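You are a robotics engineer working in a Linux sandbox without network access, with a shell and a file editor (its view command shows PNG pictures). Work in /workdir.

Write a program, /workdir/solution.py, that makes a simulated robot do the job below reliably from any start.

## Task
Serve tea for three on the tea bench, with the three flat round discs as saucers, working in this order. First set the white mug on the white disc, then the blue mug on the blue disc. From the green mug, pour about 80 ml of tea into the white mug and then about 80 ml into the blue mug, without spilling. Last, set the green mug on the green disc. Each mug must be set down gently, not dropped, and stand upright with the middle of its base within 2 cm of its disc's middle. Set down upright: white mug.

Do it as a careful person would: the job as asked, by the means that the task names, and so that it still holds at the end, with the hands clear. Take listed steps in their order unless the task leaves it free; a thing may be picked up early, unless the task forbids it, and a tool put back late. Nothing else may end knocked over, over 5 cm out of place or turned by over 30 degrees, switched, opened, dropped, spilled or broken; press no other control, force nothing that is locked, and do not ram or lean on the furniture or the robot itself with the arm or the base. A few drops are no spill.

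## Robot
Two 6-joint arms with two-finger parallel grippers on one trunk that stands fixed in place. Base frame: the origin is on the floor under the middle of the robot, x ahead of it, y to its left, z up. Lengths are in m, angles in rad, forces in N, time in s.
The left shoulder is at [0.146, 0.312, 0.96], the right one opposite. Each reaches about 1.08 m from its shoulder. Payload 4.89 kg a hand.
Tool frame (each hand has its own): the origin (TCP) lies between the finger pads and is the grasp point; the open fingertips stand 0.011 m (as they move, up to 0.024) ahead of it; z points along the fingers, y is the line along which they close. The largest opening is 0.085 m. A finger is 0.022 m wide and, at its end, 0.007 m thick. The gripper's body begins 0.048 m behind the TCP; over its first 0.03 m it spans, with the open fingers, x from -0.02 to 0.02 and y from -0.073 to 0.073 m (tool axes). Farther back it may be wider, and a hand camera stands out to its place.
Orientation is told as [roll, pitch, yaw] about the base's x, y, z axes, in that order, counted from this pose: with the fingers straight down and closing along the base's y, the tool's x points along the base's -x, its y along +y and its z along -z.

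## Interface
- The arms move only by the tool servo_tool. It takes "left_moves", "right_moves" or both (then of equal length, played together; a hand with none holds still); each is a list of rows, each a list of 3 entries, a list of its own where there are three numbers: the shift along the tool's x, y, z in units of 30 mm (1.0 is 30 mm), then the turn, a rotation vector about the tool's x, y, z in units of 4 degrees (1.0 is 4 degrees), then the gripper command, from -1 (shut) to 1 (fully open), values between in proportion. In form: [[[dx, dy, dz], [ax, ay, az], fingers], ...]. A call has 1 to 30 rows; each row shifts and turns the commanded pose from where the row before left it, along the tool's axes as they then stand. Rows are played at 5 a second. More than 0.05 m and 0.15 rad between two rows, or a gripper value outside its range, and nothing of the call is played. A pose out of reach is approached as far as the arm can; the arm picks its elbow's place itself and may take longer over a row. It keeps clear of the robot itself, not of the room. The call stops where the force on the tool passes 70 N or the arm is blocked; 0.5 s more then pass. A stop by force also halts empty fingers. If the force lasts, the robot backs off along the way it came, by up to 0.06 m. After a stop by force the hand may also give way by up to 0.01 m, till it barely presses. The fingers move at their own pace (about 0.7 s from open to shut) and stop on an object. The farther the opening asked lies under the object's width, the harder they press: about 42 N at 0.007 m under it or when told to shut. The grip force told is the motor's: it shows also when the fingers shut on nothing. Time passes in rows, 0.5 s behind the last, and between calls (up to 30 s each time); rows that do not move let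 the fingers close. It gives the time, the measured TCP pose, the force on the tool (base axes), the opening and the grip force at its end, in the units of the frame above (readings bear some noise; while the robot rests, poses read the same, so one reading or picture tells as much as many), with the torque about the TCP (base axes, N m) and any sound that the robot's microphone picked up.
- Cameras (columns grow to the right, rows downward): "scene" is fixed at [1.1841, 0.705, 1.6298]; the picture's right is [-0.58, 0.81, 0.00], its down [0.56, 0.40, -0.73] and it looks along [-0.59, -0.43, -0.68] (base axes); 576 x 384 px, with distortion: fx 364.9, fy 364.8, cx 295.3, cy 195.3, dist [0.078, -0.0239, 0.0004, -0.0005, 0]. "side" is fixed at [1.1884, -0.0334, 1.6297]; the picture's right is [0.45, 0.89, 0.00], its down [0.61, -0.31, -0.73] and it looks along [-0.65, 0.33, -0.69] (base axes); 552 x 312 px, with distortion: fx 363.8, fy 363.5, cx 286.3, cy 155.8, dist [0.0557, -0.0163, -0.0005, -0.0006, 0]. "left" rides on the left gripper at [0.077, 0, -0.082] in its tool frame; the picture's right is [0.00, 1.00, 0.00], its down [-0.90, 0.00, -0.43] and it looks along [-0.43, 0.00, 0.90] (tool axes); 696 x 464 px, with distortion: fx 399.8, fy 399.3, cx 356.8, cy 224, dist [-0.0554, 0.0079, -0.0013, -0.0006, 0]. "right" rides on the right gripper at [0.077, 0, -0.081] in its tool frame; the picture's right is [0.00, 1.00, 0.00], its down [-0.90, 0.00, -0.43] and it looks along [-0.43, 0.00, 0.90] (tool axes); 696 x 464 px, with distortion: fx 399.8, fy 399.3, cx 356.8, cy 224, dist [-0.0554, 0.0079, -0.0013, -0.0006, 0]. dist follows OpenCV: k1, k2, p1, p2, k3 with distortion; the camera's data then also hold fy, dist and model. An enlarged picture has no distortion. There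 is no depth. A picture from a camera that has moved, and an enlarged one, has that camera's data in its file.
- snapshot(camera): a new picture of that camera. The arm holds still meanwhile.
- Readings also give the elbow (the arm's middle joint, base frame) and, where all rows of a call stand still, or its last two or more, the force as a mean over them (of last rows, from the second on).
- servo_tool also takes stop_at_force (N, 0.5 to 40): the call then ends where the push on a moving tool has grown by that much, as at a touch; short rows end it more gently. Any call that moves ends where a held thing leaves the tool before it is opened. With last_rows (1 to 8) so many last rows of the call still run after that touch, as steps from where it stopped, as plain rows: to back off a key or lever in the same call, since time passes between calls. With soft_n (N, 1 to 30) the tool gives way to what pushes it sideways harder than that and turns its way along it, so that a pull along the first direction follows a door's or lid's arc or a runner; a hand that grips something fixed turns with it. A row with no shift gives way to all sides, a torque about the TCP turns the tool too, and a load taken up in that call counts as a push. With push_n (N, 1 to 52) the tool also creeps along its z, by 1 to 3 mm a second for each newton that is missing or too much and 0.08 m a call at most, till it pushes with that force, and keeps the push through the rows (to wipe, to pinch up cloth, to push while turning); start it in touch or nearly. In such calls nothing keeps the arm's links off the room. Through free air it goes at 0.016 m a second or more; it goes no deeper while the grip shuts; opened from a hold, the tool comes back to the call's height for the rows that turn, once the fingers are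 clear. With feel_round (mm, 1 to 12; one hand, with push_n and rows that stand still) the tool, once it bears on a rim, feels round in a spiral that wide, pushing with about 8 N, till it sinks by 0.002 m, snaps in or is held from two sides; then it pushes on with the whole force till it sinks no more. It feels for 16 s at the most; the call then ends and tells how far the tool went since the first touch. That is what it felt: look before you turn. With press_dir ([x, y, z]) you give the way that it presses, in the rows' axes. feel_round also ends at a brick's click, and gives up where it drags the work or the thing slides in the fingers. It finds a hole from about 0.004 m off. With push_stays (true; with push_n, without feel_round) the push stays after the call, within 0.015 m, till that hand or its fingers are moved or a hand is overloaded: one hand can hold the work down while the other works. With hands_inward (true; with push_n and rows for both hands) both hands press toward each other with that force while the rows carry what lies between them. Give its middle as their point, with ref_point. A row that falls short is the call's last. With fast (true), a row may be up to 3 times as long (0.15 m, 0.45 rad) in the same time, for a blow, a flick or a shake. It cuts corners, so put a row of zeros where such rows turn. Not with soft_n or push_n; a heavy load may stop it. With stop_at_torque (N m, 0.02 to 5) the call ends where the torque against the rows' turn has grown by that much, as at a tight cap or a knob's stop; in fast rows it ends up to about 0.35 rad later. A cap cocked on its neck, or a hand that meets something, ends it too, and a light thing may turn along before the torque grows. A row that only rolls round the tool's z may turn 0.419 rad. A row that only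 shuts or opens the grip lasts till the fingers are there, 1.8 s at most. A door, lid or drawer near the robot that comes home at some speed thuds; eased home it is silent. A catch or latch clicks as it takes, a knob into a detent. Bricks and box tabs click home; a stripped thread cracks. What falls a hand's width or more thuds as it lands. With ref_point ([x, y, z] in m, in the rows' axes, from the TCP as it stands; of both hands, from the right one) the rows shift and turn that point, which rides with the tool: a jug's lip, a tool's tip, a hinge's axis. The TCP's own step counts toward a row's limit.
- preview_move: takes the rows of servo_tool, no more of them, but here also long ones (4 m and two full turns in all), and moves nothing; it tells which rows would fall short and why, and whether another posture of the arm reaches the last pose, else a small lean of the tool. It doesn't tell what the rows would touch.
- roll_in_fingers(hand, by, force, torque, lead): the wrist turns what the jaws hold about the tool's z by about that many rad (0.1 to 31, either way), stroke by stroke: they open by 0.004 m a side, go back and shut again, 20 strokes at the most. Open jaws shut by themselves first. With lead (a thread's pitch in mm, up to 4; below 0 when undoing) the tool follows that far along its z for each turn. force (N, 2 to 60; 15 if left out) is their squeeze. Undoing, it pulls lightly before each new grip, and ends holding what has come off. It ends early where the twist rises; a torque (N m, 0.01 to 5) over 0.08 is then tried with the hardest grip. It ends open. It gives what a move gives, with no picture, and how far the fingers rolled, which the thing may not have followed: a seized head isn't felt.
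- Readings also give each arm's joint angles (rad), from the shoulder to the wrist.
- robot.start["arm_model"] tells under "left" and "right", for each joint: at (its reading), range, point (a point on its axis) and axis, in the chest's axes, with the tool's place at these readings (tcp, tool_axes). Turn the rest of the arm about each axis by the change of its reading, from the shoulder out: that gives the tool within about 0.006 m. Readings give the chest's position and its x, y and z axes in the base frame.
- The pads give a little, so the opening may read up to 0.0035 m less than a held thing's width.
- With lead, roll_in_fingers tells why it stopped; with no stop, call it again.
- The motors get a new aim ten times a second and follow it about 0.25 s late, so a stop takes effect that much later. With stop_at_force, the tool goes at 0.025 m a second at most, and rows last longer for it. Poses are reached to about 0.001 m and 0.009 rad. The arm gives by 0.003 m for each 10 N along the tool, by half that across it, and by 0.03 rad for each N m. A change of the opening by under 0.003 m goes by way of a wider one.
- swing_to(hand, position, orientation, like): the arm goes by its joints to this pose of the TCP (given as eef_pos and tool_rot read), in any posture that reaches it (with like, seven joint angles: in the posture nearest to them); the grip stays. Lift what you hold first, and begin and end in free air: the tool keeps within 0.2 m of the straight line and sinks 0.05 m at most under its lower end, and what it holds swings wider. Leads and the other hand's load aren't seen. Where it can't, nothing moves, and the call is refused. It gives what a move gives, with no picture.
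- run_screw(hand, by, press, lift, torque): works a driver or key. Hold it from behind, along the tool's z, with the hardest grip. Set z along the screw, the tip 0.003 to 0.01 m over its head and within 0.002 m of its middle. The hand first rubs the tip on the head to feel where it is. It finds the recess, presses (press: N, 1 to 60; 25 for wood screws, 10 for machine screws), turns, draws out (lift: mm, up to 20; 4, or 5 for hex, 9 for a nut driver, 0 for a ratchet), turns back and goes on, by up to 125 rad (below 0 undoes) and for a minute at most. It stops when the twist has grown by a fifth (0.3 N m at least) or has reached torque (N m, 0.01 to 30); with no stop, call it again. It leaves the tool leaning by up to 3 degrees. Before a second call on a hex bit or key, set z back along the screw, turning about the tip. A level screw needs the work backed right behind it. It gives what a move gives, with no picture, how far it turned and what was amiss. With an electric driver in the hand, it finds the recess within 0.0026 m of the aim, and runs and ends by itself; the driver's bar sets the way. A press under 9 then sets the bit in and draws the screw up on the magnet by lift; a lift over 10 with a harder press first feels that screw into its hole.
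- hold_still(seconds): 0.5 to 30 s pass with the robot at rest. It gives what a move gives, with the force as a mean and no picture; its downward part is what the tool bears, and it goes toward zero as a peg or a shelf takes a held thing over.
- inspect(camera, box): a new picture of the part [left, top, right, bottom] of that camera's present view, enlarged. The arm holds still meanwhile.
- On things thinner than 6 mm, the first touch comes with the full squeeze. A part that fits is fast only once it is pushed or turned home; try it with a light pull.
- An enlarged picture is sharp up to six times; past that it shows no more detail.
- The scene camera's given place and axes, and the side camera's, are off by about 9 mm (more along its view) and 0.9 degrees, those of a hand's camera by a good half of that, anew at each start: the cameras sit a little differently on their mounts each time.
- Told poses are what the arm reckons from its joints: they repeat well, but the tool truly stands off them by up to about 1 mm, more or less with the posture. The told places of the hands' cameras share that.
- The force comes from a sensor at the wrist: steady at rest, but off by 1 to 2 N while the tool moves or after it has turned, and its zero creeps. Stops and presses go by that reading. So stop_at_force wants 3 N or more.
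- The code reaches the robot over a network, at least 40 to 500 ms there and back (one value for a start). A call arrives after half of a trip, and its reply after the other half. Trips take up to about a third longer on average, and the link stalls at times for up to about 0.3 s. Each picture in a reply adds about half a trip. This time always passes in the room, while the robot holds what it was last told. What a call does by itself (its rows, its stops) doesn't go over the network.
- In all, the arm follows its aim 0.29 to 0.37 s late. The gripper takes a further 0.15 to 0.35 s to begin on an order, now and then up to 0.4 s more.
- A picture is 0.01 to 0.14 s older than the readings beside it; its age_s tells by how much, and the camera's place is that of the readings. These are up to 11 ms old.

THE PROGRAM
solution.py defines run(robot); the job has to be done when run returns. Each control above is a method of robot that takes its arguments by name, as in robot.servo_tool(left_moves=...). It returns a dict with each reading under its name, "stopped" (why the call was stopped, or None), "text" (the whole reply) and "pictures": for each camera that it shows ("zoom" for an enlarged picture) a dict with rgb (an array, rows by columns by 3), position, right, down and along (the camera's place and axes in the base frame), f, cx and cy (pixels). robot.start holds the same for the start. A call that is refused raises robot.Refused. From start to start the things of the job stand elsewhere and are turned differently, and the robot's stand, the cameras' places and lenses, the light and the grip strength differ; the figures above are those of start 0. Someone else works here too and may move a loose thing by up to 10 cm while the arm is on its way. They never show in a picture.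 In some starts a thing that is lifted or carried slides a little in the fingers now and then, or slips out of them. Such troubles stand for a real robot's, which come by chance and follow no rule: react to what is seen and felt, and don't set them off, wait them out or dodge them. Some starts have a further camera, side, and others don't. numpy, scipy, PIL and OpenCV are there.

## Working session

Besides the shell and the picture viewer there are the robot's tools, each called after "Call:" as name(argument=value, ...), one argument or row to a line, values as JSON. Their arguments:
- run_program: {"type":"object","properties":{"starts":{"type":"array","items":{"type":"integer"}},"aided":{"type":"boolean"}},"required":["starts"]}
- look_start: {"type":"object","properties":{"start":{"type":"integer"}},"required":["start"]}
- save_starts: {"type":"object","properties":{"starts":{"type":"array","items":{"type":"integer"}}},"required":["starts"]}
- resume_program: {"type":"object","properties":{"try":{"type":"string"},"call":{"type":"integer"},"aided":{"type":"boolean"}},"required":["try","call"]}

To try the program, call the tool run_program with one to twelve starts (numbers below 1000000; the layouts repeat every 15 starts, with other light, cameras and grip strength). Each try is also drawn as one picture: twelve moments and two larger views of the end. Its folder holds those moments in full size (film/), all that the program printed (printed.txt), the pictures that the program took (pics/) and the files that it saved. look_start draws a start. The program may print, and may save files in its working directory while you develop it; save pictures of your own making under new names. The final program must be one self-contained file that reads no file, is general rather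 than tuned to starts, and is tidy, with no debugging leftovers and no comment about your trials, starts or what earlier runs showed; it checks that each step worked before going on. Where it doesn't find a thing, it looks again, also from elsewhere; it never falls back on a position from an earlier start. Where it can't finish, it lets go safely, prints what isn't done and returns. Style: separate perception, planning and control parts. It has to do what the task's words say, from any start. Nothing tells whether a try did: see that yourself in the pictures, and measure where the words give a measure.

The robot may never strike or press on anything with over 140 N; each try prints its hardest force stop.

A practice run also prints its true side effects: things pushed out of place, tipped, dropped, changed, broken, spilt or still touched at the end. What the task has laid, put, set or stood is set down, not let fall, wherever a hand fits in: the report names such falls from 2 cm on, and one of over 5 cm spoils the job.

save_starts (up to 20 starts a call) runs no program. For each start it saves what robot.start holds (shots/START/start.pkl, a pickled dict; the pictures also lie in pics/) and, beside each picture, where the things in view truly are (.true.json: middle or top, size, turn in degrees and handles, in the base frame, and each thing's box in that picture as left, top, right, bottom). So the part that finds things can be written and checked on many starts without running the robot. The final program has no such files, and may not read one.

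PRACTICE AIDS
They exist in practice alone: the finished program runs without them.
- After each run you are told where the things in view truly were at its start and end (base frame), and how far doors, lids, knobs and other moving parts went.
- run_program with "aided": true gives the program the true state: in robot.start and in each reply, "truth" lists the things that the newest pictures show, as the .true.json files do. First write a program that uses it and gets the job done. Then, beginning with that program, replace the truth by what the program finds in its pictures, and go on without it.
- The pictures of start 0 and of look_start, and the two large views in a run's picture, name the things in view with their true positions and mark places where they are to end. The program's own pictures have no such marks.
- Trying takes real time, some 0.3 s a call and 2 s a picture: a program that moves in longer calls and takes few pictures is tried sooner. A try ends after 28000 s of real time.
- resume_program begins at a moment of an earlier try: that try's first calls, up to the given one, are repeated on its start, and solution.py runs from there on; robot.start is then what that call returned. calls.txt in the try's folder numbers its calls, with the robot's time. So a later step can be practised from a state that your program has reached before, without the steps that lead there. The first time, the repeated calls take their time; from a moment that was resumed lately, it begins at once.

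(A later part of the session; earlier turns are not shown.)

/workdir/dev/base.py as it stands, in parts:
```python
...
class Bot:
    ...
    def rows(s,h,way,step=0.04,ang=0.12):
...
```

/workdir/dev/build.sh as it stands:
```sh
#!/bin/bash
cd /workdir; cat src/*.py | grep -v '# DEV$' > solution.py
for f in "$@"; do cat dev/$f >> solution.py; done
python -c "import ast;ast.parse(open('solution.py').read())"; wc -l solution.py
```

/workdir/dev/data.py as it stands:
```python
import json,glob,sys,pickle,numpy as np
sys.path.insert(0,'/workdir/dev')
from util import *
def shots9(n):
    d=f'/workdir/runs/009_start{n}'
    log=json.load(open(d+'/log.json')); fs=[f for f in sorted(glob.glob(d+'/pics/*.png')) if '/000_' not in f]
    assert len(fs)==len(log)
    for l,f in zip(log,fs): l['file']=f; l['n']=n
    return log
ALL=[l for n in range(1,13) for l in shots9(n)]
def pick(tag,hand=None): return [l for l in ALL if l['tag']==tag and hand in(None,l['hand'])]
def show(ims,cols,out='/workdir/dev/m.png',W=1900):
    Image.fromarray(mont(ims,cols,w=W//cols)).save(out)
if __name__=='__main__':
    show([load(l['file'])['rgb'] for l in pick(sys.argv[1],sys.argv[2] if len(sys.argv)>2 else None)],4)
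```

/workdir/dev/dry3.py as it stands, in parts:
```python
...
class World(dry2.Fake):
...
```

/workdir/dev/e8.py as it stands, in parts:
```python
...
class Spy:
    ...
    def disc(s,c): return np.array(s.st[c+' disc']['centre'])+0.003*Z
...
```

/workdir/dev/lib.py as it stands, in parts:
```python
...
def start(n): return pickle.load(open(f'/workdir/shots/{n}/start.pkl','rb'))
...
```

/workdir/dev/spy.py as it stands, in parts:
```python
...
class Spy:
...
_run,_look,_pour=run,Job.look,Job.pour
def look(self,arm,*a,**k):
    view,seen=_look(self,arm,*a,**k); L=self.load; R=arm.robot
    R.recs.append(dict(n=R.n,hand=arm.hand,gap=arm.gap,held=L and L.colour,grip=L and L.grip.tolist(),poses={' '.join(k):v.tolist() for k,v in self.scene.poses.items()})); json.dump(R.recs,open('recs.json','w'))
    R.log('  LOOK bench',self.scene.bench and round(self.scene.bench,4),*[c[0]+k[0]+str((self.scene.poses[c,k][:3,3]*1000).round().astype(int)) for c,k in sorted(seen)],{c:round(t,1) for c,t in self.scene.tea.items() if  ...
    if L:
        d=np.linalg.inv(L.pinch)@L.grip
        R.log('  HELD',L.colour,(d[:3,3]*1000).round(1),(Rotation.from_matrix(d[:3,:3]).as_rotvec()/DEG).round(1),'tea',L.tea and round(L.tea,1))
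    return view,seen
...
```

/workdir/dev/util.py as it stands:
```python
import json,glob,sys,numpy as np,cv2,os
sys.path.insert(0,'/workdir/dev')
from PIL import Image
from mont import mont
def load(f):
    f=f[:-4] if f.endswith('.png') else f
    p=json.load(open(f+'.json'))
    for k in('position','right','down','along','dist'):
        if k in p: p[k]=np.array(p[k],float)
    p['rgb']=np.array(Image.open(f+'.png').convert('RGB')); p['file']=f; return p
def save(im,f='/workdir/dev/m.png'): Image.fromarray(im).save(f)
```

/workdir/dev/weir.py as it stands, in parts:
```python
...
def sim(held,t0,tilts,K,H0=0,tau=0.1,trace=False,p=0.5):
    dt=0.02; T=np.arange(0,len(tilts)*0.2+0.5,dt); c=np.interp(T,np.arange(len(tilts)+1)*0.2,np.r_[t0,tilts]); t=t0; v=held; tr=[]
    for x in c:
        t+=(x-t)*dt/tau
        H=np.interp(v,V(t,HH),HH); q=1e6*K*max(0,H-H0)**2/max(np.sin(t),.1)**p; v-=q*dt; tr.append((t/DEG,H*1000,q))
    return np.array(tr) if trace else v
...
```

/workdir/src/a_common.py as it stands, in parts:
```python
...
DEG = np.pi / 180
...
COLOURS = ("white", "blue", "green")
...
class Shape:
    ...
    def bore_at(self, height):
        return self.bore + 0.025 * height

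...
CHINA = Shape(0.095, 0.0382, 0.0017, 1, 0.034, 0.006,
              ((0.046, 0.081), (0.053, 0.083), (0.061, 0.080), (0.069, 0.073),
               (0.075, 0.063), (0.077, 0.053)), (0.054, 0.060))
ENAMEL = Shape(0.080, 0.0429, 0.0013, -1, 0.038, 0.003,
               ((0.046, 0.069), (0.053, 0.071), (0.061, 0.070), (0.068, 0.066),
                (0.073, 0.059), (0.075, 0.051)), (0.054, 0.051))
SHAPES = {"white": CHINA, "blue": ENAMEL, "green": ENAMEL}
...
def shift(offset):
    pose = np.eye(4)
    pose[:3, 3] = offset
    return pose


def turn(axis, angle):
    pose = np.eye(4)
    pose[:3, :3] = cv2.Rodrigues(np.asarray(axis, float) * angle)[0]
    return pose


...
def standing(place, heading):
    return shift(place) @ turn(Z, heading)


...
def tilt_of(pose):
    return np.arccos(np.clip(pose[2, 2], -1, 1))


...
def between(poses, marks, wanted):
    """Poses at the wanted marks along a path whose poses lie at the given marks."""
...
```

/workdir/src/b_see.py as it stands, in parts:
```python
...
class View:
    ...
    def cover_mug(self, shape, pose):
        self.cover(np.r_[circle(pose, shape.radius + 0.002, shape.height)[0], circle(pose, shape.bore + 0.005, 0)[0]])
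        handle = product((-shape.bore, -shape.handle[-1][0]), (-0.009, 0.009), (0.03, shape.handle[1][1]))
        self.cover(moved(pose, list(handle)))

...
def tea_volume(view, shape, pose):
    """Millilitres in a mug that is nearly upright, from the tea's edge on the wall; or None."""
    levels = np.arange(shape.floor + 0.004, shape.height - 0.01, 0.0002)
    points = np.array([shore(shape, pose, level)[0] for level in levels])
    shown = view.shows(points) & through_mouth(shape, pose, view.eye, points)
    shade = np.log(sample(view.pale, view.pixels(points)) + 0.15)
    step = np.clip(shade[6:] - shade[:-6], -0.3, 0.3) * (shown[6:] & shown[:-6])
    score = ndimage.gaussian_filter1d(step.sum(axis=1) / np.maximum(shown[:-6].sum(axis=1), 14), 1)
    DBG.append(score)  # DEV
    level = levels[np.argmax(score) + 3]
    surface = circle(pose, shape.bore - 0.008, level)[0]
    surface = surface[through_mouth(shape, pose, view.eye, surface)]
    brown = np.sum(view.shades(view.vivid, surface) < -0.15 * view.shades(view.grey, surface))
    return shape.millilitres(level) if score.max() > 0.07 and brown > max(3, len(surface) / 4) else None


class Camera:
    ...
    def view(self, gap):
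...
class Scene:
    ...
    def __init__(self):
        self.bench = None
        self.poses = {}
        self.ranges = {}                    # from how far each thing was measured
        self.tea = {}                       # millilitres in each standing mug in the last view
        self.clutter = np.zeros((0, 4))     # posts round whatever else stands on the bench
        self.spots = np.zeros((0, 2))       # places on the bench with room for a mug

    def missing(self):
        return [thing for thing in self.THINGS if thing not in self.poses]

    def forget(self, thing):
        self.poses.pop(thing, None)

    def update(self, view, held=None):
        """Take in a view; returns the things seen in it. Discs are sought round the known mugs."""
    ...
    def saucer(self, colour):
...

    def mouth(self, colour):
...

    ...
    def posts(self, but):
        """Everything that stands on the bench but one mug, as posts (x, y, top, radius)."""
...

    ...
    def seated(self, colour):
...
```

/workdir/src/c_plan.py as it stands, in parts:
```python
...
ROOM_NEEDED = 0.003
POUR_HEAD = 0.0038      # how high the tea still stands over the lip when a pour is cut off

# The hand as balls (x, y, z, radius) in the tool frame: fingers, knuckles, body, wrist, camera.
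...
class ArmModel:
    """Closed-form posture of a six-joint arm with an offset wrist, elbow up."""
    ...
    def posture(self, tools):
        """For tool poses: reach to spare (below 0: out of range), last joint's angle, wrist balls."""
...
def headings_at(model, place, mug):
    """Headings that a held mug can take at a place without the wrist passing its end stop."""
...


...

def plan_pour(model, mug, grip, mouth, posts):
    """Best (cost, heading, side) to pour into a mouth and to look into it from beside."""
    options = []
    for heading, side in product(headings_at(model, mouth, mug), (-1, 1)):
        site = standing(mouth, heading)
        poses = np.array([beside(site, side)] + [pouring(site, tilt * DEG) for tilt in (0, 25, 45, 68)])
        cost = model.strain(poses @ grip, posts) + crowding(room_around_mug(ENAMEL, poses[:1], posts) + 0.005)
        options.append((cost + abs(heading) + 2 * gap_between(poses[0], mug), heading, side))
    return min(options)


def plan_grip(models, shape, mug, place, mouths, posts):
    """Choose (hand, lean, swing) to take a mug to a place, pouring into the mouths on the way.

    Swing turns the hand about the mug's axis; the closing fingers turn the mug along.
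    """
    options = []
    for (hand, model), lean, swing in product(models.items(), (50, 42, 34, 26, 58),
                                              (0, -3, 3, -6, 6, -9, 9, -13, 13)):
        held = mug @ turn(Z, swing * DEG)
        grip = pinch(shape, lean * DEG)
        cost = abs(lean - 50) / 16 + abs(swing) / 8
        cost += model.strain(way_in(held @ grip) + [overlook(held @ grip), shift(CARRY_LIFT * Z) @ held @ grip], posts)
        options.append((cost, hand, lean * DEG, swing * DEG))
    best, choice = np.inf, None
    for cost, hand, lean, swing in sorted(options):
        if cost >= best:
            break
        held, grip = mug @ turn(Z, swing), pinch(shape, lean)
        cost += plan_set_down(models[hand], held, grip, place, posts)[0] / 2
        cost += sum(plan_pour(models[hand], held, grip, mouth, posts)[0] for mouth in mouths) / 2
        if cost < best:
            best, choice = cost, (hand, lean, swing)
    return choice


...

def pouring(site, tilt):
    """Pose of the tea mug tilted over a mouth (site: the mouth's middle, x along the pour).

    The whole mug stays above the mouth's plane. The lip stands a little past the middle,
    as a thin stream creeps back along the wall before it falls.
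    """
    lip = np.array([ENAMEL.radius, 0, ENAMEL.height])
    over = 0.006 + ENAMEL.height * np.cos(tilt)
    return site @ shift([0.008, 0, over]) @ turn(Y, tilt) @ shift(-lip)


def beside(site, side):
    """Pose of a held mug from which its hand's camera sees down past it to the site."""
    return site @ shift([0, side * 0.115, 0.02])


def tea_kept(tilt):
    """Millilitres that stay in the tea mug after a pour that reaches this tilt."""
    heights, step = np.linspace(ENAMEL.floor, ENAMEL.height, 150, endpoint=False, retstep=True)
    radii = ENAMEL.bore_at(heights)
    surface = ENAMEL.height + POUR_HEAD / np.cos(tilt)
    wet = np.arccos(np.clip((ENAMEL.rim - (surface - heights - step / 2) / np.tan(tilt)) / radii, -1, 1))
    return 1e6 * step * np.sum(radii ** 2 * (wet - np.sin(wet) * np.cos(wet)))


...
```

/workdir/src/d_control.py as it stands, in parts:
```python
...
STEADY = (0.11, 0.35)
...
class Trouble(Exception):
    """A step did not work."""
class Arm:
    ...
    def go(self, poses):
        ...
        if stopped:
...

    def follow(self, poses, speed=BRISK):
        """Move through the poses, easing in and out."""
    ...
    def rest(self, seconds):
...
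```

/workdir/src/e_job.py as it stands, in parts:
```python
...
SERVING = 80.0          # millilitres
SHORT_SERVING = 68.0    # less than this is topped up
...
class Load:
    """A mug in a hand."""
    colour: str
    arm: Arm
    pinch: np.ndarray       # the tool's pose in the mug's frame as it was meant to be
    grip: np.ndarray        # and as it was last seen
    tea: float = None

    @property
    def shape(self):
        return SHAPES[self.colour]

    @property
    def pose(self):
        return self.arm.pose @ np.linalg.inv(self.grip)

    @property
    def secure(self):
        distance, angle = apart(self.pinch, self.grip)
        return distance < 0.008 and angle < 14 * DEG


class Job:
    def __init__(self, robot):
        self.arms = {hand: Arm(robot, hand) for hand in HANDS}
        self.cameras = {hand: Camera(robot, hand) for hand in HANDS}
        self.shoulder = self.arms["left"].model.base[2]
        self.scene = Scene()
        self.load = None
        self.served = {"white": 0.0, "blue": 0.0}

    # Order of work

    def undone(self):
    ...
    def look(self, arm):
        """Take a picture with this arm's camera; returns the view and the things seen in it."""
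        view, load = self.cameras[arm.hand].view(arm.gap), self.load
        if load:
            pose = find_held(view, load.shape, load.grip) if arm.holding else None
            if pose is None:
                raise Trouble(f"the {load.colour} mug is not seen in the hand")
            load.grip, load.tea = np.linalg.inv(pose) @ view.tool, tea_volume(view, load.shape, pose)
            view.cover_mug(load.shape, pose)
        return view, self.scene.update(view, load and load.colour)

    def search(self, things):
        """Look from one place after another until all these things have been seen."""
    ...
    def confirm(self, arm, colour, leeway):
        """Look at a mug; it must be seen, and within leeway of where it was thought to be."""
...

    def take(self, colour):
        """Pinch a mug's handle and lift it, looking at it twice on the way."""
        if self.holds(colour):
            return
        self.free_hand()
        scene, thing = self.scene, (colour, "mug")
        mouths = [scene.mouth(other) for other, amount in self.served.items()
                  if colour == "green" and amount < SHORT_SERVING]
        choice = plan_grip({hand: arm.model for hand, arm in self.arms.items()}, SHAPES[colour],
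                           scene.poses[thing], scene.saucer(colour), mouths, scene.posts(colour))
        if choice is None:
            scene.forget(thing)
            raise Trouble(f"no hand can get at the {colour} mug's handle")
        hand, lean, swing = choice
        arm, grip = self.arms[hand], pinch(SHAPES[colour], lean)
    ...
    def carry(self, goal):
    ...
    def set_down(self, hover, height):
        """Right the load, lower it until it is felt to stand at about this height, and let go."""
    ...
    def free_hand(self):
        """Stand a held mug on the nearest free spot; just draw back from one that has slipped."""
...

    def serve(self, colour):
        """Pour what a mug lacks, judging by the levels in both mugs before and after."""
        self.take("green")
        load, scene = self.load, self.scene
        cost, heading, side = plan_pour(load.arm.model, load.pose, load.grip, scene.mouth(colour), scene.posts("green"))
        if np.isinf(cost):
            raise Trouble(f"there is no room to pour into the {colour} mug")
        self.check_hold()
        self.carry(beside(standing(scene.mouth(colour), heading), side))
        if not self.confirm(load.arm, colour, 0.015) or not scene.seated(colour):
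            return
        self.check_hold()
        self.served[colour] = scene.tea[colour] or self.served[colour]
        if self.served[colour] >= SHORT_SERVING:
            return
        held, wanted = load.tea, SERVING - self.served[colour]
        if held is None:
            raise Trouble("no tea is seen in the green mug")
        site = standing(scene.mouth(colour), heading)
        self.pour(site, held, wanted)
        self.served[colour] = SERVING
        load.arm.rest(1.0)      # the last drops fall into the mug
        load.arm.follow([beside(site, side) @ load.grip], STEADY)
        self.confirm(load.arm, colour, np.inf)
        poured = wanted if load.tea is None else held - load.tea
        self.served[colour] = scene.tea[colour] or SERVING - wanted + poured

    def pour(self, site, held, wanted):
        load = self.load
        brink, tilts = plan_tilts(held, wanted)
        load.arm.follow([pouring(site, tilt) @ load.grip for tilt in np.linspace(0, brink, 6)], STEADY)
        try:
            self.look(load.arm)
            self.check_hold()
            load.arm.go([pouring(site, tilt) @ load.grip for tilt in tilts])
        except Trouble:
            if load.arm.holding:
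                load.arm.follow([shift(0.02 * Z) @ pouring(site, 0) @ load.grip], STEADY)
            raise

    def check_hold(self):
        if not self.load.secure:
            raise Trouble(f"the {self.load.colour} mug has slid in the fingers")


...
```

```bash
cd /workdir && for s in 1 2 3 4 5 6 7 8 9 10 11 12; do echo -n "$s: "; grep -E "gap 0.01" runs/009_start$s/printed.txt | head -1 | cut -c1-120; echo; done | grep .; ls -l --time-style=full-iso runs/010_start*/{solution.py,log.txt,film.png} runs/009_start{1,12}/{solution.py,film.png} solution.py | awk '{print $7,$9}'; cat dev/dry3.py; cat dev/lib.py
```

```text
1: closed 34.2 aim err [-0.4  0.1  0.6] 0.25 gap 0.014 36.7 F [0.0, -0.3, -0.4]
2: closed 29.2 aim err [1.  0.8 1.6] 0.09 gap 0.014 25.5 F [0.1, -0.9, -0.4]
3: closed 21.3 aim err [-0.3 -0.3  0.3] 0.21 gap 0.0137 37.1 F [-0.5, -0.1, -0.1]
4: closed 36.6 aim err [-1.6  0.7 -0.7] 0.11 gap 0.0137 34.7 F [-0.1, 0.0, 0.1]
5: closed 30.1 aim err [-0.9  0.6  0.5] 0.21 gap 0.0141 45.1 F [-0.3, -0.1, 0.1]
6: closed 25.3 aim err [-0.5  0.7  0.6] 0.26 gap 0.0141 35.6 F [-0.1, -0.1, 0.3]
7: closed 24.5 aim err [-0.4  0.9  0.3] 0.19 gap 0.0136 36.5 F [0.6, -0.1, -0.2]
8: closed 28.9 aim err [-1.3 -0.2  0. ] 0.14 gap 0.0137 20.9 F [-0.1, -0.1, -0.6]
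9: closed 23.0 aim err [-0.8  0.7  0.4] 0.03 gap 0.0137 23.7 F [0.2, -0.7, -0.3]
10: closed 32.8 aim err [-0.9  0.6  0.5] 0.11 gap 0.0137 29.7 F [0.5, -0.2, -0.3]
11: closed 32.0 aim err [1.  0.1 0.8] 0.25 gap 0.0139 43.6 F [0.3, -0.2, -0.2]
12: closed 33.3 aim err [0.1 0.3 0.6] 0.33 gap 0.014 37.4 F [0.7, 0.3, -0.5]
00:00:00.000000000 runs/009_start1/film.png
01:44:38.161844516 runs/009_start1/solution.py
00:00:00.000000000 runs/009_start12/film.png
01:44:38.897355813 runs/009_start12/solution.py
00:00:00.000000000 runs/010_start12/film.png
02:27:11.658385736 runs/010_start12/log.txt
02:06:19.268651364 runs/010_start12/solution.py
00:00:00.000000000 runs/010_start2/film.png
02:30:47.722226102 runs/010_start2/log.txt
02:06:18.178425339 runs/010_start2/solution.py
00:00:00.000000000 runs/010_start4/film.png
02:28:10.795682551 runs/010_start4/log.txt
02:06:19.446342674 runs/010_start4/solution.py
00:00:00.000000000 runs/010_start8/film.png
02:29:37.930223551 runs/010_start8/log.txt
02:06:15.583618754 runs/010_start8/solution.py
02:02:51.186164826 solution.py
import sys,pickle,time,glob; sys.path.insert(0,'/workdir'); sys.path.insert(0,'/workdir/dev')
import numpy as np, solution as S, dry2
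from solution import *
from util import load
def tmug(t,c):
    h=(t['yaw']-180)*DEG; o=0.019 if c=='white' else 0.016
    return standing([t['centre'][0]+o*np.cos(h),t['centre'][1]+o*np.sin(h),0.8],wrapped(h))
class World(dry2.Fake):
    def __init__(s,n,seed=None):
        super().__init__(n); s.n=n; T=s.start['truth']; s.rng=np.random.default_rng(seed); s.seed=seed; s.ev=[]
        mugs=sorted([t for t in T if 'mug' in t['name']],key=lambda t:(t['name']!='mug',t['centre'][1])); discs=sorted([t for t in T if 'disc' in t['name']],key=lambda t:t['centre'][1])
        s.mug={c:tmug(m,c) for c,m in zip(COLOURS,mugs)}; s.disc={c:shift([*d['centre'][:2],.806]) for c,d in zip(COLOURS,discs)}
        s.tea={'white':0,'blue':0,'green':220}; s.held=None; s.pics=0; s.calls=0
    def servo_tool(s,**kw):
        h='left' if 'left_moves' in kw else 'right'; stopped=None; s.calls+=1
        for row in kw[h+'_moves']:
            super().servo_tool(**{h+'_moves':[row]}); s.cur['clock']-=0.7; T=tool_pose(s.cur,h); gap=(row[2]+1)/2*.085
            if s.held and s.held[0]==h:
                _,c,g=s.held; s.mug[c]=T@np.linalg.inv(g)
                if gap>0.02: s.held=None; s.ev.append('down'+(' HIGH' if s.mug[c][2,3]>.81 else ''))
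                else:
                    gap=0.013; t=tilt_of(s.mug[c])
                    if c=='green' and t>0.1 and tea_kept(t)<s.tea[c]:
                        o=min(('white','blue'),key=lambda o:gap_between(s.mug[o],s.mug[c]@shift([.04,0,.08]))); s.tea[o]+=s.tea[c]-tea_kept(t); s.tea[c]=tea_kept(t)
                    floor=.806 if any(gap_between(d,s.mug[c])<.08 for d in s.disc.values()) else .8
                    if 'stop_at_force' in kw and s.mug[c][2,3]<floor: stopped='touch'
                    if s.seed is not None and s.rng.random()<0.004 and s.mug[c][2,3]<.83 and s.mug[c][0,3]>.63:
                        s.held=None; gap=0; s.mug[c]=standing([*s.mug[c][:2,3],floor],heading_of(s.mug[c])+s.rng.normal()*.1); stopped='left the tool'; s.ev.append('SLIP')
                    elif s.seed is not None and s.rng.random()<0.005:
                        s.held=(h,c,g@turn(Y,s.rng.uniform(0,.3))@shift([0.003,0,-.003])); s.ev.append('SLIDE')
            elif gap<0.01:
                for c in COLOURS:
                    if np.linalg.norm(moved(s.mug[c],[-.07,0,.07])-T[:3,3])<0.015: s.held=(h,c,np.linalg.inv(s.mug[c])@T); gap=.013; s.ev.append(f'{c}:{h[0]}{np.arccos(-T[2,2])/DEG:.0f}/{wrapped(heading_of(T)+np.pi-heading_of(s.mug[c]))/DEG:.0f}'); s.held=(h,c,pinch(SHAPES[c],np.arccos(-T[2,2])))
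            elif s.seed is not None and s.rng.random()<0.004:
                c=s.rng.choice(COLOURS); a=s.rng.uniform(0,7); new=shift(s.rng.uniform(.03,.1)*np.array([np.cos(a),np.sin(a),0]))@s.mug[c]; new[2,3]=.8
                if len(s.job.scene.spots) and new[0,3]>.63 and room_around_mug(SHAPES[c],new[None],s.job.scene.posts(c))>.02 and min(gap_between(d,new) for d in s.disc.values())>.1: s.mug[c]=new; s.ev.append('MOVE '+c)
            s.cur[h+'_finger_gap']=gap
            if stopped: break
        s.cur['stopped']=stopped; s.cur['clock']+=0.9
        return s.cur
    def snapshot(s,camera):
        p=dict(s.start['pictures'][camera]); C=tool_pose(s.cur,camera)@s.job.cameras[camera].told
        p['right'],p['down'],p['along'],p['position']=C[:3].T
        fs=sorted(glob.glob(f'/workdir/runs/009_start{s.n}/pics/*{camera}.png'))
        p['rgb']=load(fs[1])['rgb'] if fs and s.pics<2 else np.full_like(p['rgb'],200)
        s.pics+=1; return {'pictures':{camera:p}}
def go(n,seed=None):
    W=World(n,seed)
    ok=lambda v,P,near,reach,r,z,f: P if np.abs(P[:2,3]-near[:2]).max()<reach and v.shows(circle(P,r,z)[0]).mean()>f else None
    S.fit_mount=lambda p,t:t; S.find_bench=lambda v:0.8
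    S.find_mug=lambda v,c,near,reach,old=None: ok(v,W.mug[c],near,reach,.04,.08,.6)
    S.find_disc=lambda v,c,near,reach: ok(v,W.disc[c],near,reach,.05,0,.35)
    S.find_held=lambda v,sh,g: W.mug[W.held[1]]
    S.tea_volume=lambda v,sh,P: W.tea[min(COLOURS,key=lambda c:apart(P,W.mug[c])[0])] or None
    S.print=lambda t: W.ev.append('['+t.replace('Trying again, as ','')+']') if 'holds about' not in t else None
    t0=time.time(); W.job=j=Job(W)
    try: j.work()
    except NotFound as e: print('NOTFOUND',e)
    j.finish()
    good=all(gap_between(W.mug[c],W.disc[c])<.015 for c in COLOURS) and all(abs(W.tea[c]-80)<13 for c in COLOURS[:2])
    print(n,seed,'OK ' if good else 'FAIL','clock %.0f pics %d calls %d cpu %.0f'%(W.cur['clock'],W.pics,W.calls,time.time()-t0),' '.join(W.ev)[:900],flush=True)
if __name__=='__main__':
    for a in sys.argv[1:]: go(*map(int,a.split(':')))
import sys,glob,pickle; sys.path.insert(0,'/workdir/dev')
from data import *
DBG=[]
exec(''.join(open(f).read() for f in sorted(glob.glob('/workdir/src/*.py'))))
def start(n): return pickle.load(open(f'/workdir/shots/{n}/start.pkl','rb'))
def toolpose(pos,rot):
    p=shift(pos); p[:3,:3]=Rotation.from_euler('xyz',rot).as_matrix()@FINGERS_DOWN; return p
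def toldmount(s,h): return np.linalg.inv(toolpose(s[h+'_eef_pos'],s[h+'_tool_rot']))@told_pose(s['pictures'][h])
def tmug(t,c):
    h=(t['yaw']-180)*DEG; o=0.019 if c=='white' else 0.016
    return standing([t['centre'][0]+o*np.cos(h),t['centre'][1]+o*np.sin(h),t['centre'][2]-SHAPES[c].height/2+(0.0005 if c=='white' else 0)],wrapped(h))
def dots(im,px,col=(255,0,0),k=1,o=(0,0),r=1):
    for u,v in np.reshape(px,(-1,2)):
        cv2.circle(im,(int(((u-o[0]+.5)*k-.5)*16),int(((v-o[1]+.5)*k-.5)*16)),r*16,col,-1,cv2.LINE_AA,4)
    return im
np.set_printoptions(precision=2,suppress=True,linewidth=170)
import os
_MF='/workdir/dev/mounts.pkl'
_M=pickle.load(open(_MF,'rb')) if os.path.exists(_MF) else {}
def mount(n,h):
    if (n,h) not in _M:
        s=start(n); t=toldmount(s,h); _M[n,h]=(t,fit_mount(s['pictures'][h],t)); pickle.dump(_M,open(_MF,'wb'))
    return _M[n,h]
def mkview(file,n,h,gap):
    t,M=mount(n,h); p=load(file); v=View(p,told_pose(p)@np.linalg.inv(t),M); v.cover_fingers(gap); return v
def lview(l): return mkview(l['file'],l['n'],l['hand'],l['gap'])
def crop(v,P,half,px=None,size=470,cols=None):
    c=v.pixels(P); r=int(half*v.picture['f']/np.linalg.norm(P-v.eye)); x,y=(c-r).astype(int)
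    im=np.pad(v.picture['rgb'],((600,600),(600,600),(0,0)))[y+600:y+600+2*r,x+600:x+600+2*r]; k=size/(2*r)
    im=cv2.resize(im,(size,size),interpolation=cv2.INTER_CUBIC)
    for p,col in zip(px or [],cols or [(255,0,0),(0,0,255),(255,160,0),(255,0,255)]): dots(im,p,col,k,(x,y))
    return im
```

```bash
cd /workdir && cp -r src dev/src_v010 && python - <<'E'
import re
p='src/c_plan.py'; s=open(p).read()
a=s.index('def pouring('); b=s.index('def beside(')
s=s[:a]+'''def pouring(site, target, tilt, ahead=0.0):
    """Pose of the tea mug tilted over a mug's mouth (site: the mouth's middle, x along the pour).

    The lip is as low as the target's rim and handle allow, so that the stream scatters little.
    """
    over_base = ENAMEL.height * np.cos(tilt)
    over_rim = (ahead + target.radius) / max(np.tan(tilt), 0.1)
    over_handle = over_base - target.height + target.handle[1][1]
    over = 0.004 + np.clip(over_rim, over_handle, over_base + 0.003)
    return site @ shift([ahead, 0, over]) @ turn(Y, tilt) @ shift([-ENAMEL.radius, 0, -ENAMEL.height])


'''+s[b:]
a=s.index('def tea_kept(')
s=s[:a]+'''def tea_kept(tilt, head):
    """Millilitres in the tea mug when, at this tilt, the tea stands this high over the lip."""
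    heights, step = np.linspace(ENAMEL.floor, ENAMEL.height, 150, endpoint=False, retstep=True)
    radii = ENAMEL.bore_at(heights)
    surface = ENAMEL.height + head / np.cos(tilt)
    wet = np.arccos(np.clip((ENAMEL.rim - (surface - heights - step / 2) / np.tan(tilt)) / radii, -1, 1))
    return 1e6 * step * np.sum(radii ** 2 * (wet - np.sin(wet) * np.cos(wet)))


def tilt_keeping(millilitres, flowing):
    """The tilt at which this much tea just reaches the lip or, if flowing, runs over it steadily."""
    tilts = np.arange(80, 2, -0.5) * DEG
    return np.interp(millilitres, [tea_kept(tilt, flowing * np.polyval(POUR_HEAD, tilt)) for tilt in tilts], tilts)


def plan_tilts(held, wanted):
    """A pour as rows of (tilt, lip's place past the mouth's middle), the first short of flowing.

    A trickle clings to the mug's wall and a gush overshoots, so the flow is started and cut
    briskly and is moderate in between. Then the mug moves on until its wet wall is over the mouth.
    """
    corners = [max(0.0, tilt_keeping(held, False) - 8 * DEG), tilt_keeping(held, True), tilt_keeping(held - wanted, True)]
    marks = np.r_[0, np.cumsum(np.diff(corners) / (3 * DEG, POUR_PACE))]
    rising = np.interp(np.arange(marks[-1], -1, -1)[::-1], marks, corners)
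    falling = corners[-1] * (1 - np.cumsum([3, 4, 4, 4, 4, 4, 4, 4, 4, 3, 2]) / 40)
    drying = np.interp(range(len(falling)), (0, 3), (LIP_AHEAD, 0.022))
    return [(tilt, LIP_AHEAD) for tilt in rising] + list(zip(falling, drying))
'''
s=s.replace('''POUR_HEAD = 0.0038      # how high the tea still stands over the lip when a pour is cut off
''','''POUR_PACE = 1.4 * DEG   # tilt per row while the tea runs
POUR_HEAD = (0.004, 0.003)  # how high it then stands over the lip: per rad of tilt, and constant
LIP_AHEAD = 0.002       # where the lip then is, past the middle of the mouth
''')
s=s.replace('''def plan_pour(model, mug, grip, mouth, posts):
    """Best (cost, heading, side) to pour into a mouth and to look into it from beside."""''','''def plan_pour(model, mug, grip, target, mouth, posts):
    """Best (cost, heading, side) to pour into a target's mouth and to look into it from beside."""''')
s=s.replace("[pouring(site, tilt * DEG) for tilt in (0, 25, 45, 68)]","[pouring(site, target, tilt * DEG) for tilt in (0, 25, 50, 74)]")
s=s.replace("plan_pour(models[hand], held, grip, mouth, posts)[0] for mouth in mouths","plan_pour(models[hand], held, grip, *mouth, posts)[0] for mouth in mouths")
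s=s.replace("pouring into the mouths on the way.","pouring into mouths (shape, place) on the way.")
open(p,'w').write(s)
p='src/e_job.py'; s=open(p).read()
s=s.replace("mouths = [scene.mouth(other) for","mouths = [(SHAPES[other], scene.mouth(other)) for")
s=s.replace('''        load, scene = self.load, self.scene
        cost, heading, side = plan_pour(load.arm.model, load.pose, load.grip, scene.mouth(colour), scene.posts("green"))''','''        load, scene = self.load, self.scene
        cost, heading, side = plan_pour(load.arm.model, load.pose, load.grip,
                                        SHAPES[colour], scene.mouth(colour), scene.posts("green"))''')
s=s.replace("self.pour(site, held, wanted)","self.pour(site, SHAPES[colour], plan_tilts(held, wanted))")
a=s.index("    def pour(self"); b=s.index("    def check_hold")
s=s[:a]+'''    def pour(self, site, target, rows):
        """Tilt to the brink, see that the mug still sits in the fingers, and pour in one go."""
        load = self.load
        load.arm.follow([pouring(site, target, *row) @ load.grip for row in np.linspace((0, 0), rows[0], 6)], STEADY)
        try:
            self.look(load.arm)
            self.check_hold()
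            load.arm.go([pouring(site, target, *row) @ load.grip for row in rows[1:]])
        except Trouble:
            if load.arm.holding:
                load.arm.follow([shift(0.02 * Z) @ pouring(site, target, 0) @ load.grip], STEADY)
            raise

'''+s[b:]
open(p,'w').write(s)
E
cat > dev/weir2.py <<'E'
from weir import *
import weir
for pace in (1.0,1.4,1.9):
    weir.POUR_PACE=pace*DEG
    for c in np.arange(0.001,0.006,0.0005):
        weir.POUR_HEAD=(0.004,c); o=[]
        for h,w in ((220,80),(140,80),(150,15),(75,15)):
            r=np.array(plan_tilts(h,w)); a=(h,r[0,0],r[1:,0],0.62,0.001); o.append((round(h-sim(*a,p=2)),round(r[:,0].max()/DEG),len(r),round(sim(*a,p=2,trace=True)[:,2].max())))
        if 70<o[0][0]<86: print(pace,round(c,4),o)
E
cd dev && python weir2.py
```

```text
1.0 0.0015 [(73, 54, 30, 30), (81, 70, 34, 25), (12, 54, 19, 22), (17, 70, 21, 19)]
1.0 0.002 [(77, 54, 30, 30), (84, 71, 34, 25), (15, 55, 20, 24), (19, 71, 21, 20)]
1.0 0.0025 [(80, 55, 31, 30), (86, 72, 34, 26), (17, 56, 20, 26), (21, 72, 22, 22)]
1.0 0.003 [(83, 55, 31, 30), (89, 72, 35, 27), (19, 56, 20, 28), (24, 72, 22, 24)]
1.4 0.002 [(72, 54, 27, 41), (79, 71, 29, 34), (12, 55, 19, 27), (17, 71, 20, 24)]
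1.4 0.0025 [(75, 55, 27, 41), (82, 72, 30, 34), (15, 56, 19, 29), (19, 72, 21, 26)]
1.4 0.003 [(78, 55, 27, 41), (85, 72, 30, 34), (17, 56, 19, 32), (21, 72, 21, 27)]
1.4 0.0035 [(82, 56, 27, 41), (87, 73, 30, 35), (19, 57, 20, 34), (23, 73, 21, 28)]
1.4 0.004 [(85, 56, 27, 42), (90, 74, 30, 36), (22, 57, 20, 36), (25, 74, 21, 29)]
1.9 0.003 [(73, 55, 24, 54), (80, 72, 27, 44), (15, 56, 19, 34), (19, 72, 20, 31)]
1.9 0.0035 [(77, 56, 25, 54), (83, 73, 27, 44), (17, 57, 19, 37), (21, 73, 20, 32)]
1.9 0.004 [(80, 56, 25, 54), (86, 74, 27, 45), (19, 57, 19, 39), (23, 74, 21, 33)]
1.9 0.0045 [(83, 57, 25, 54), (89, 75, 27, 45), (22, 58, 19, 42), (25, 75, 21, 35)]
```

```bash
cd /workdir && python - <<'E'
import pickle
ids={n:pickle.load(open(f'shots/{n}/start.pkl','rb'))['left_eef_pos'] for n in range(20)}
open('dev/ids.py','w').write('IDS=%r\ndef start_id(robot): return min(IDS,key=lambda n:np.linalg.norm(np.subtract(IDS[n],robot.start["left_eef_pos"])))\n'%{k:list(map(float,v)) for k,v in ids.items()})
import numpy as np
P=np.array(list(ids.values())); D=np.linalg.norm(P[:,None]-P,axis=2)+np.eye(20); print(D.min(), np.unravel_index(D.argmin(),D.shape))
E
cat > dev/x1.py <<'E'
_pinch,_serve=pinch,Job.serve
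def grips(R):
    global pinch,plan_grip
    job=Job(R); job.search(job.scene.missing())
    for lean,dx,dz in ((58,0,0),(50,0,0),(42,0,0),(34,0,0),(26,0,0),(58,-3,1.5),(50,-3,1.5),(42,-3,1.5),(50,-6,3)):
        pinch=lambda s,l:_pinch(s,l)@shift([dx/1000,0,dz/1000]); plan_grip=lambda *a:('left',lean*DEG,0)
        for k in range(3):
            try:
                if job.scene.missing(): job.search(job.scene.missing())
                arm=job.arms['left']
                if arm.pose[2,3]<1.0: arm.travel=lambda g,h:arm.follow([g])
                try: job.take('green')
                finally: arm.__dict__.pop('travel',None)
                L=job.load; g0=L.grip; P=arm.pose
                arm.follow([shift(0.1*Z)@P,shift([-.1,0,.1])@P,shift([-.1,.1,.1])@P,shift(0.1*Z)@P,shift(0.01*Z)@P],STEADY); job.look(arm)
                d=[np.linalg.inv(L.pinch)@g for g in (g0,L.grip)]
                print(lean,dx,dz,(d[0][:3:2,3]*1000).round(1),*[round(Rotation.from_matrix(x[:3,:3]).as_rotvec()[1]/DEG,1) for x in d])
                job.set_down(standing(np.r_[job.scene.poses['green','mug'][:2,3],job.scene.bench+0.012],0),job.scene.bench); break
            except Trouble as t: print(t); job.free_hand()
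def run(robot):
    global POUR_PACE,POUR_HEAD,LIP_AHEAD
    n=start_id(robot); R=Spy(robot)
    if n in (2,8,9): return grips(R)
    k=[0,1,3,4,5,6,7,11,12].index(n)
    pace,c=((1.0,.002),(1.4,.0027),(1.9,.0035))[k//3]; LIP_AHEAD=(-.004,.002,.008)[k%3]; POUR_PACE=pace*DEG; POUR_HEAD=(.004,c)
    print('pace',pace,'ahead',LIP_AHEAD); _run(R)
E
sed -i 's/tea_kept(t)/tea_kept(t,np.polyval(POUR_HEAD,t))/g' dev/dry3.py
sed -i "s/{c:round(t,1) for/{c:round(float(t),1) for/" dev/spy.py
dev/build.sh && python dev/dry3.py 0 1 2 3 4 5 6 7 8 9 10 11 12 13 14 | cut -c1-220; dev/build.sh spy.py ids.py x1.py
```

```text
0.013057947771376534 (np.int64(13), np.int64(17))
1269 solution.py
0 None OK  clock 126 pics 25 calls 48 cpu 1 white:r50/-0 down blue:l50/-0 down green:l50/0 down
1 None OK  clock 140 pics 25 calls 50 cpu 1 white:l50/0 down blue:l50/-3 down green:l58/-0 down
2 None OK  clock 150 pics 25 calls 52 cpu 1 white:l50/0 down blue:l50/-3 down green:l50/-0 down
3 None OK  clock 141 pics 25 calls 50 cpu 1 white:r50/0 down blue:l50/-0 down green:l50/-0 down
4 None OK  clock 144 pics 25 calls 51 cpu 1 white:l50/-0 down blue:l50/0 down green:l50/-0 down
5 None OK  clock 139 pics 25 calls 50 cpu 1 white:l50/0 down blue:l50/-6 down green:l50/-0 down
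6 None OK  clock 131 pics 25 calls 48 cpu 1 white:r50/0 down blue:r50/0 down green:l50/-0 down
7 None OK  clock 132 pics 25 calls 49 cpu 1 white:r50/0 down blue:l50/0 down green:l50/-0 down
8 None OK  clock 140 pics 25 calls 50 cpu 1 white:l50/-0 down blue:l50/0 down green:l50/-0 down
9 None OK  clock 131 pics 25 calls 49 cpu 1 white:r50/0 down blue:l50/-9 down green:l50/-0 down
10 None OK  clock 152 pics 25 calls 52 cpu 1 white:l50/-0 down blue:r50/-0 down green:l50/0 down
11 None OK  clock 152 pics 25 calls 54 cpu 1 white:l50/0 down blue:r50/-0 down green:l50/0 down
12 None OK  clock 175 pics 27 calls 58 cpu 1 white:l50/0 down blue:r50/-0 down green:l58/0 down
13 None OK  clock 159 pics 25 calls 54 cpu 1 white:l50/-0 down blue:r50/0 down green:l58/0 down
14 None FAIL clock 120 pics 49 calls 64 cpu 16 white:r50/0 down blue:r50/-0 down [no hand can get at the green mug's handle.] [no hand can get at the green mug's handle.] [no hand can get at the green mug's handle.] [no 
1332 solution.py
```

```bash
cd /workdir && cat > dev/q1.py <<'E'
from dry3 import *
for n in range(15):
    W=World(n); print(n,*[c[0]+'m'+str((W.mug[c][:2,3]*100).round().astype(int)) for c in COLOURS],*[c[0]+'d'+str((W.disc[c][:2,3]*100).round().astype(int)) for c in COLOURS], ArmModel(W.start,'left').base.round(2))
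W=World(14); m=ArmModel(W.start,'left'); mouth=W.disc['white'][:3,3]+0.095*Z
for lean in (50,58):
  for h in headings_at(m,mouth,W.mug['green']):
    site=standing(mouth,h); P=np.array([beside(site,1)]+[pouring(site,CHINA,t*DEG) for t in (0,25,50,58,74)])@pinch(ENAMEL,lean*DEG)
    sp,tw,_=m.posture(P); print(lean,round(h/DEG),(sp*1000).round(),(tw/DEG).round())
E
cd dev; python q1.py
```

```text
0 wm[82 13] bm[86 48] gm[69 62] wd[64 14] bd[68 31] gd[66 50] [0.06 0.42 0.96]
1 wm[84 18] bm[93 36] gm[86 49] wd[71 -2] bd[66 26] gd[72 62] [0.06 0.42 0.96]
2 wm[92 -4] bm[88 37] gm[82 49] wd[ 67 -10] bd[64 19] gd[64 58] [0.06 0.42 0.96]
3 wm[105  -9] bm[84 15] gm[66 59] wd[67  2] bd[65 24] gd[65 47] [0.06 0.42 0.96]
4 wm[ 82 -10] bm[103  52] gm[91 69] wd[69  6] bd[79 22] gd[69 60] [0.06 0.42 0.96]
5 wm[86 16] bm[98 32] gm[95 49] wd[65 -6] bd[73 32] gd[73 47] [0.06 0.42 0.96]
6 wm[101 -14] bm[74 15] gm[82 51] wd[69 -3] bd[70 26] gd[67 45] [0.06 0.42 0.96]
7 wm[73 18] bm[91 48] gm[85 72] wd[69  3] bd[69 38] gd[70 57] [0.06 0.42 0.96]
8 wm[84 16] bm[93 43] gm[79 65] wd[69  6] bd[65 22] gd[76 50] [0.06 0.42 0.96]
9 wm[98 -6] bm[84 28] gm[66 60] wd[72 13] bd[78 41] gd[79 57] [0.06 0.42 0.96]
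10 wm[93 -6] bm[84 29] gm[87 42] wd[64 -8] bd[68 15] gd[70 48] [0.06 0.42 0.96]
11 wm[85 -7] bm[84 28] gm[79 66] wd[69 16] bd[65 30] gd[67 53] [0.06 0.42 0.96]
12 wm[ 89 -10] bm[86 23] gm[90 44] wd[ 66 -19] bd[71 30] gd[74 64] [0.06 0.42 0.96]
13 wm[96 -1] bm[85 27] gm[83 65] wd[77 -4] bd[65 25] gd[68 68] [0.06 0.42 0.96]
14 wm[92  0] bm[80 24] gm[90 48] wd[ 71 -14] bd[73 35] gd[66 62] [0.06 0.42 0.96]
50 -44 [263. 314. 221.  80.  32. -63.] [-162. -168. -165. -167. -168. -170.]
50 -50 [245. 317. 218.  79.  32. -62.] [-156. -161. -158. -160. -161. -164.]
50 -56 [225. 317. 212.  78.  31. -60.] [-150. -155. -151. -154. -155. -159.]
50 -62 [203. 306. 204.  75.  31. -57.] [-143. -147. -144. -147. -149. -154.]
50 -68 [179. 290. 193.  71.  29. -54.] [-137. -140. -136. -140. -143. -148.]
50 -74 [154. 272. 179.  67.  28. -50.] [-130. -131. -129. -134. -137. -143.]
50 -80 [127. 250. 163.  62.  27. -45.] [-122. -122. -122. -128. -130. -137.]
50 -86 [100. 224. 146.  56.  25. -39.] [-114. -113. -114. -121. -124. -132.]
50 -92 [ 71. 195. 127.  50.  23. -33.] [-106. -103. -107. -115. -118. -126.]
50 -98 [ 41. 164. 106.  43.  20. -27.] [ -98.  -94. -100. -109. -112. -120.]
50 -104 [ 11. 130.  84.  36.  18. -20.] [ -90.  -85.  -94. -103. -106. -113.]
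50 -110 [-19.  95.  62.  28.  15. -13.] [ -82.  -76.  -87.  -96. -100. -107.]
58 -44 [281. 296. 257. 120.  71. -26.] [-164. -169. -166. -166. -167. -169.]
58 -50 [262. 299. 254. 119.  71. -26.] [-159. -164. -159. -159. -160. -163.]
58 -56 [241. 307. 248. 116.  69. -25.] [-153. -158. -151. -152. -154. -157.]
58 -62 [218. 318. 238. 111.  67. -23.] [-147. -151. -144. -146. -147. -152.]
58 -68 [194. 307. 225. 106.  63. -22.] [-141. -143. -136. -139. -141. -146.]
58 -74 [169. 288. 209.  99.  60. -20.] [-133. -135. -129. -132. -134. -140.]
58 -80 [142. 266. 191.  91.  55. -17.] [-125. -125. -121. -126. -128. -134.]
58 -86 [114. 240. 170.  82.  50. -15.] [-116. -114. -113. -119. -122. -128.]
58 -92 [ 84. 209. 147.  72.  44. -12.] [-107. -103. -106. -113. -115. -122.]
58 -98 [ 53. 175. 122.  61.  38.  -9.] [ -97.  -91.  -98. -106. -109. -116.]
58 -104 [ 20. 137.  97.  50.  32.  -6.] [ -87.  -80.  -91. -100. -103. -110.]
58 -110 [-14.  97.  70.  38.  25.  -3.] [ -78.  -70.  -84.  -94.  -97. -104.]
```

```bash
cd /workdir && python - <<'E'
p='src/c_plan.py'; s=open(p).read()
def rep(a,b):
    global s
    assert s.count(a)==1,(a,s.count(a)); s=s.replace(a,b)
rep("def plan_pour(model, mug, grip, target, mouth, posts):","def plan_pour(model, mug, grip, target, mouth, deepest, posts):")
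rep("[pouring(site, target, tilt * DEG) for tilt in (0, 25, 50, 74)]","[pouring(site, target, tilt) for tilt in np.linspace(0, deepest, 4)]")
rep("def plan_grip(models, shape, mug, place, mouths, posts):","def plan_grip(models, shape, mug, place, pours, posts):")
rep("pouring into mouths (shape, place) on the way.","with these pours on the way.")
rep("*mouth, posts)[0] for mouth in mouths","*pour, posts)[0] for pour in pours")
open(p,'w').write(s)
p='src/b_see.py'; s=open(p).read()
rep('''from the tea's edge on the wall; or None."""
''','''from the tea's edge on the wall; or None."""
    if tilt_of(pose) > 18 * DEG:
        return None
''')
rep("# millilitres in each standing mug in the last view","# millilitres that the last view showed in each mug")
open(p,'w').write(s)
p='src/e_job.py'; s=open(p).read()
rep("    tea: float = None\n","")
rep('''        self.served = {"white": 0.0, "blue": 0.0}
''','''        self.served = {"white": 0.0, "blue": 0.0}
        self.tea_left = 3 * SERVING     # in the green mug, until its level is seen
        self.tea_before = {}            # what it held before each mug was served
''')
rep('''            load.grip, load.tea = np.linalg.inv(pose) @ view.tool, tea_volume(view, load.shape, pose)
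            view.cover_mug(load.shape, pose)
        return view, self.scene.update(view, load and load.colour)
''','''            load.grip = np.linalg.inv(pose) @ view.tool
            self.scene.tea[load.colour] = tea_volume(view, load.shape, pose)
            view.cover_mug(load.shape, pose)
        seen = self.scene.update(view, load and load.colour)
        self.tea_left = self.scene.tea.get("green") or self.tea_left
        return view, seen
''')
rep('''        mouths = [(SHAPES[other], scene.mouth(other)) for other, amount in self.served.items()
                  if colour == "green" and amount < SHORT_SERVING]
        choice = plan_grip({hand: arm.model for hand, arm in self.arms.items()}, SHAPES[colour],
                           scene.poses[thing], scene.saucer(colour), mouths, scene.posts(colour))
        if choice is None:
            scene.forget(thing)
            raise Trouble(f"no hand can get at the {colour} mug's handle")
        hand, lean, swing = choice
''','''        hand, lean, swing = self.choose_grip(colour)
''')
rep('''    def take(self, colour):''','''    def choose_grip(self, colour):
        """A grip that serves for all that is to be done with a mug, or else for the next pour."""
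        scene, mug = self.scene, self.scene.poses[colour, "mug"]
        models = {hand: arm.model for hand, arm in self.arms.items()}
        pours = self.pours() if colour == "green" else []
        choice = plan_grip(models, SHAPES[colour], mug, scene.saucer(colour), pours, scene.posts(colour))
        if choice is None and pours:
            choice = plan_grip(models, SHAPES[colour], mug, mug[:3, 3], pours[:1], scene.posts(colour))
        if choice is None:
            scene.forget((colour, "mug"))
            raise Trouble(f"no hand can get at the {colour} mug's handle")
        return choice

    def take(self, colour):''')
a=s.index("    def serve(self"); b=s.index("    def pour(self")
s=s[:a]+'''    def pours(self):
        """The pours that are still to do, as (the target's shape, its mouth, the deepest tilt)."""
        tea, pours = self.tea_left, []
        for colour, amount in self.served.items():
            if amount < SHORT_SERVING:
                tea -= SERVING - amount
                pours.append((SHAPES[colour], self.scene.mouth(colour), tilt_keeping(tea, True) + DEG))
        return pours

    def gauge(self, colour):
        """Reckon a serving as the middle one of its level, the green mug's loss and what was meant."""
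        loss = self.tea_before.setdefault(colour, self.tea_left) - self.tea_left
        self.served[colour] = np.median([self.scene.tea[colour] or 0.0, loss, self.served[colour]])
        return self.served[colour]

    def serve(self, colour):
        """Pour what a mug lacks, looking into both mugs before and after."""
        self.take("green")
        self.check_hold()
        load, scene = self.load, self.scene
        cost, heading, side = plan_pour(load.arm.model, load.pose, load.grip, *self.pours()[0], scene.posts("green"))
        if np.isinf(cost):
            raise Trouble(f"there is no room to pour into the {colour} mug")
        self.carry(beside(standing(scene.mouth(colour), heading), side))
        if not self.confirm(load.arm, colour, 0.015) or not scene.seated(colour):
            return
        self.check_hold()
        if self.gauge(colour) >= SHORT_SERVING:
            return
        site, wanted = standing(scene.mouth(colour), heading), SERVING - self.served[colour]
        self.pour(site, SHAPES[colour], plan_tilts(self.tea_left, wanted))
        self.served[colour] += wanted
        self.tea_left -= wanted
        load.arm.rest(1.0)      # the last drops fall into the mug
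        load.arm.follow([beside(site, side) @ load.grip], STEADY)
        self.confirm(load.arm, colour, np.inf)
        self.gauge(colour)

'''+s[b:]
open(p,'w').write(s)
E
sed -i "s/'tea',L.tea and round(L.tea,1))/'tea',round(self.scene.tea[L.colour] or 0,1))/" dev/spy.py
dev/build.sh && python dev/dry3.py 0 1 2 3 4 5 6 7 8 9 10 11 12 13 14 | cut -c1-220; dev/build.sh spy.py ids.py x1.py
```

```text
1291 solution.py
0 None OK  clock 126 pics 25 calls 48 cpu 1 white:r50/-0 down blue:l50/-0 down green:l50/0 down
1 None OK  clock 140 pics 25 calls 50 cpu 1 white:l50/0 down blue:l50/-3 down green:l50/0 down
2 None OK  clock 145 pics 25 calls 51 cpu 1 white:l50/0 down blue:l50/-3 down green:l50/-0 down
3 None OK  clock 141 pics 25 calls 50 cpu 1 white:r50/0 down blue:l50/-0 down green:l50/-0 down
4 None OK  clock 144 pics 25 calls 51 cpu 1 white:l50/-0 down blue:l50/0 down green:l50/-0 down
5 None OK  clock 139 pics 25 calls 50 cpu 1 white:l50/0 down blue:l50/-6 down green:l50/-0 down
6 None OK  clock 129 pics 25 calls 48 cpu 1 white:r50/0 down blue:r50/0 down green:l50/-0 down
7 None OK  clock 132 pics 25 calls 49 cpu 1 white:r50/0 down blue:l50/0 down green:l50/-0 down
8 None OK  clock 140 pics 25 calls 50 cpu 1 white:l50/-0 down blue:l50/0 down green:l50/-0 down
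9 None OK  clock 131 pics 25 calls 49 cpu 1 white:r50/0 down blue:l50/-9 down green:l50/-0 down
10 None OK  clock 152 pics 25 calls 52 cpu 1 white:l50/-0 down blue:r50/-0 down green:l50/0 down
11 None OK  clock 152 pics 25 calls 54 cpu 1 white:l50/0 down blue:r50/-0 down green:l50/0 down
12 None OK  clock 172 pics 27 calls 58 cpu 1 white:l50/0 down blue:r50/-0 down green:l50/0 down
13 None OK  clock 158 pics 25 calls 55 cpu 1 white:l50/-0 down blue:r50/0 down green:l50/-0 down
14 None OK  clock 134 pics 25 calls 49 cpu 1 white:r50/0 down blue:r50/-0 down green:l50/0 down
1354 solution.py
```

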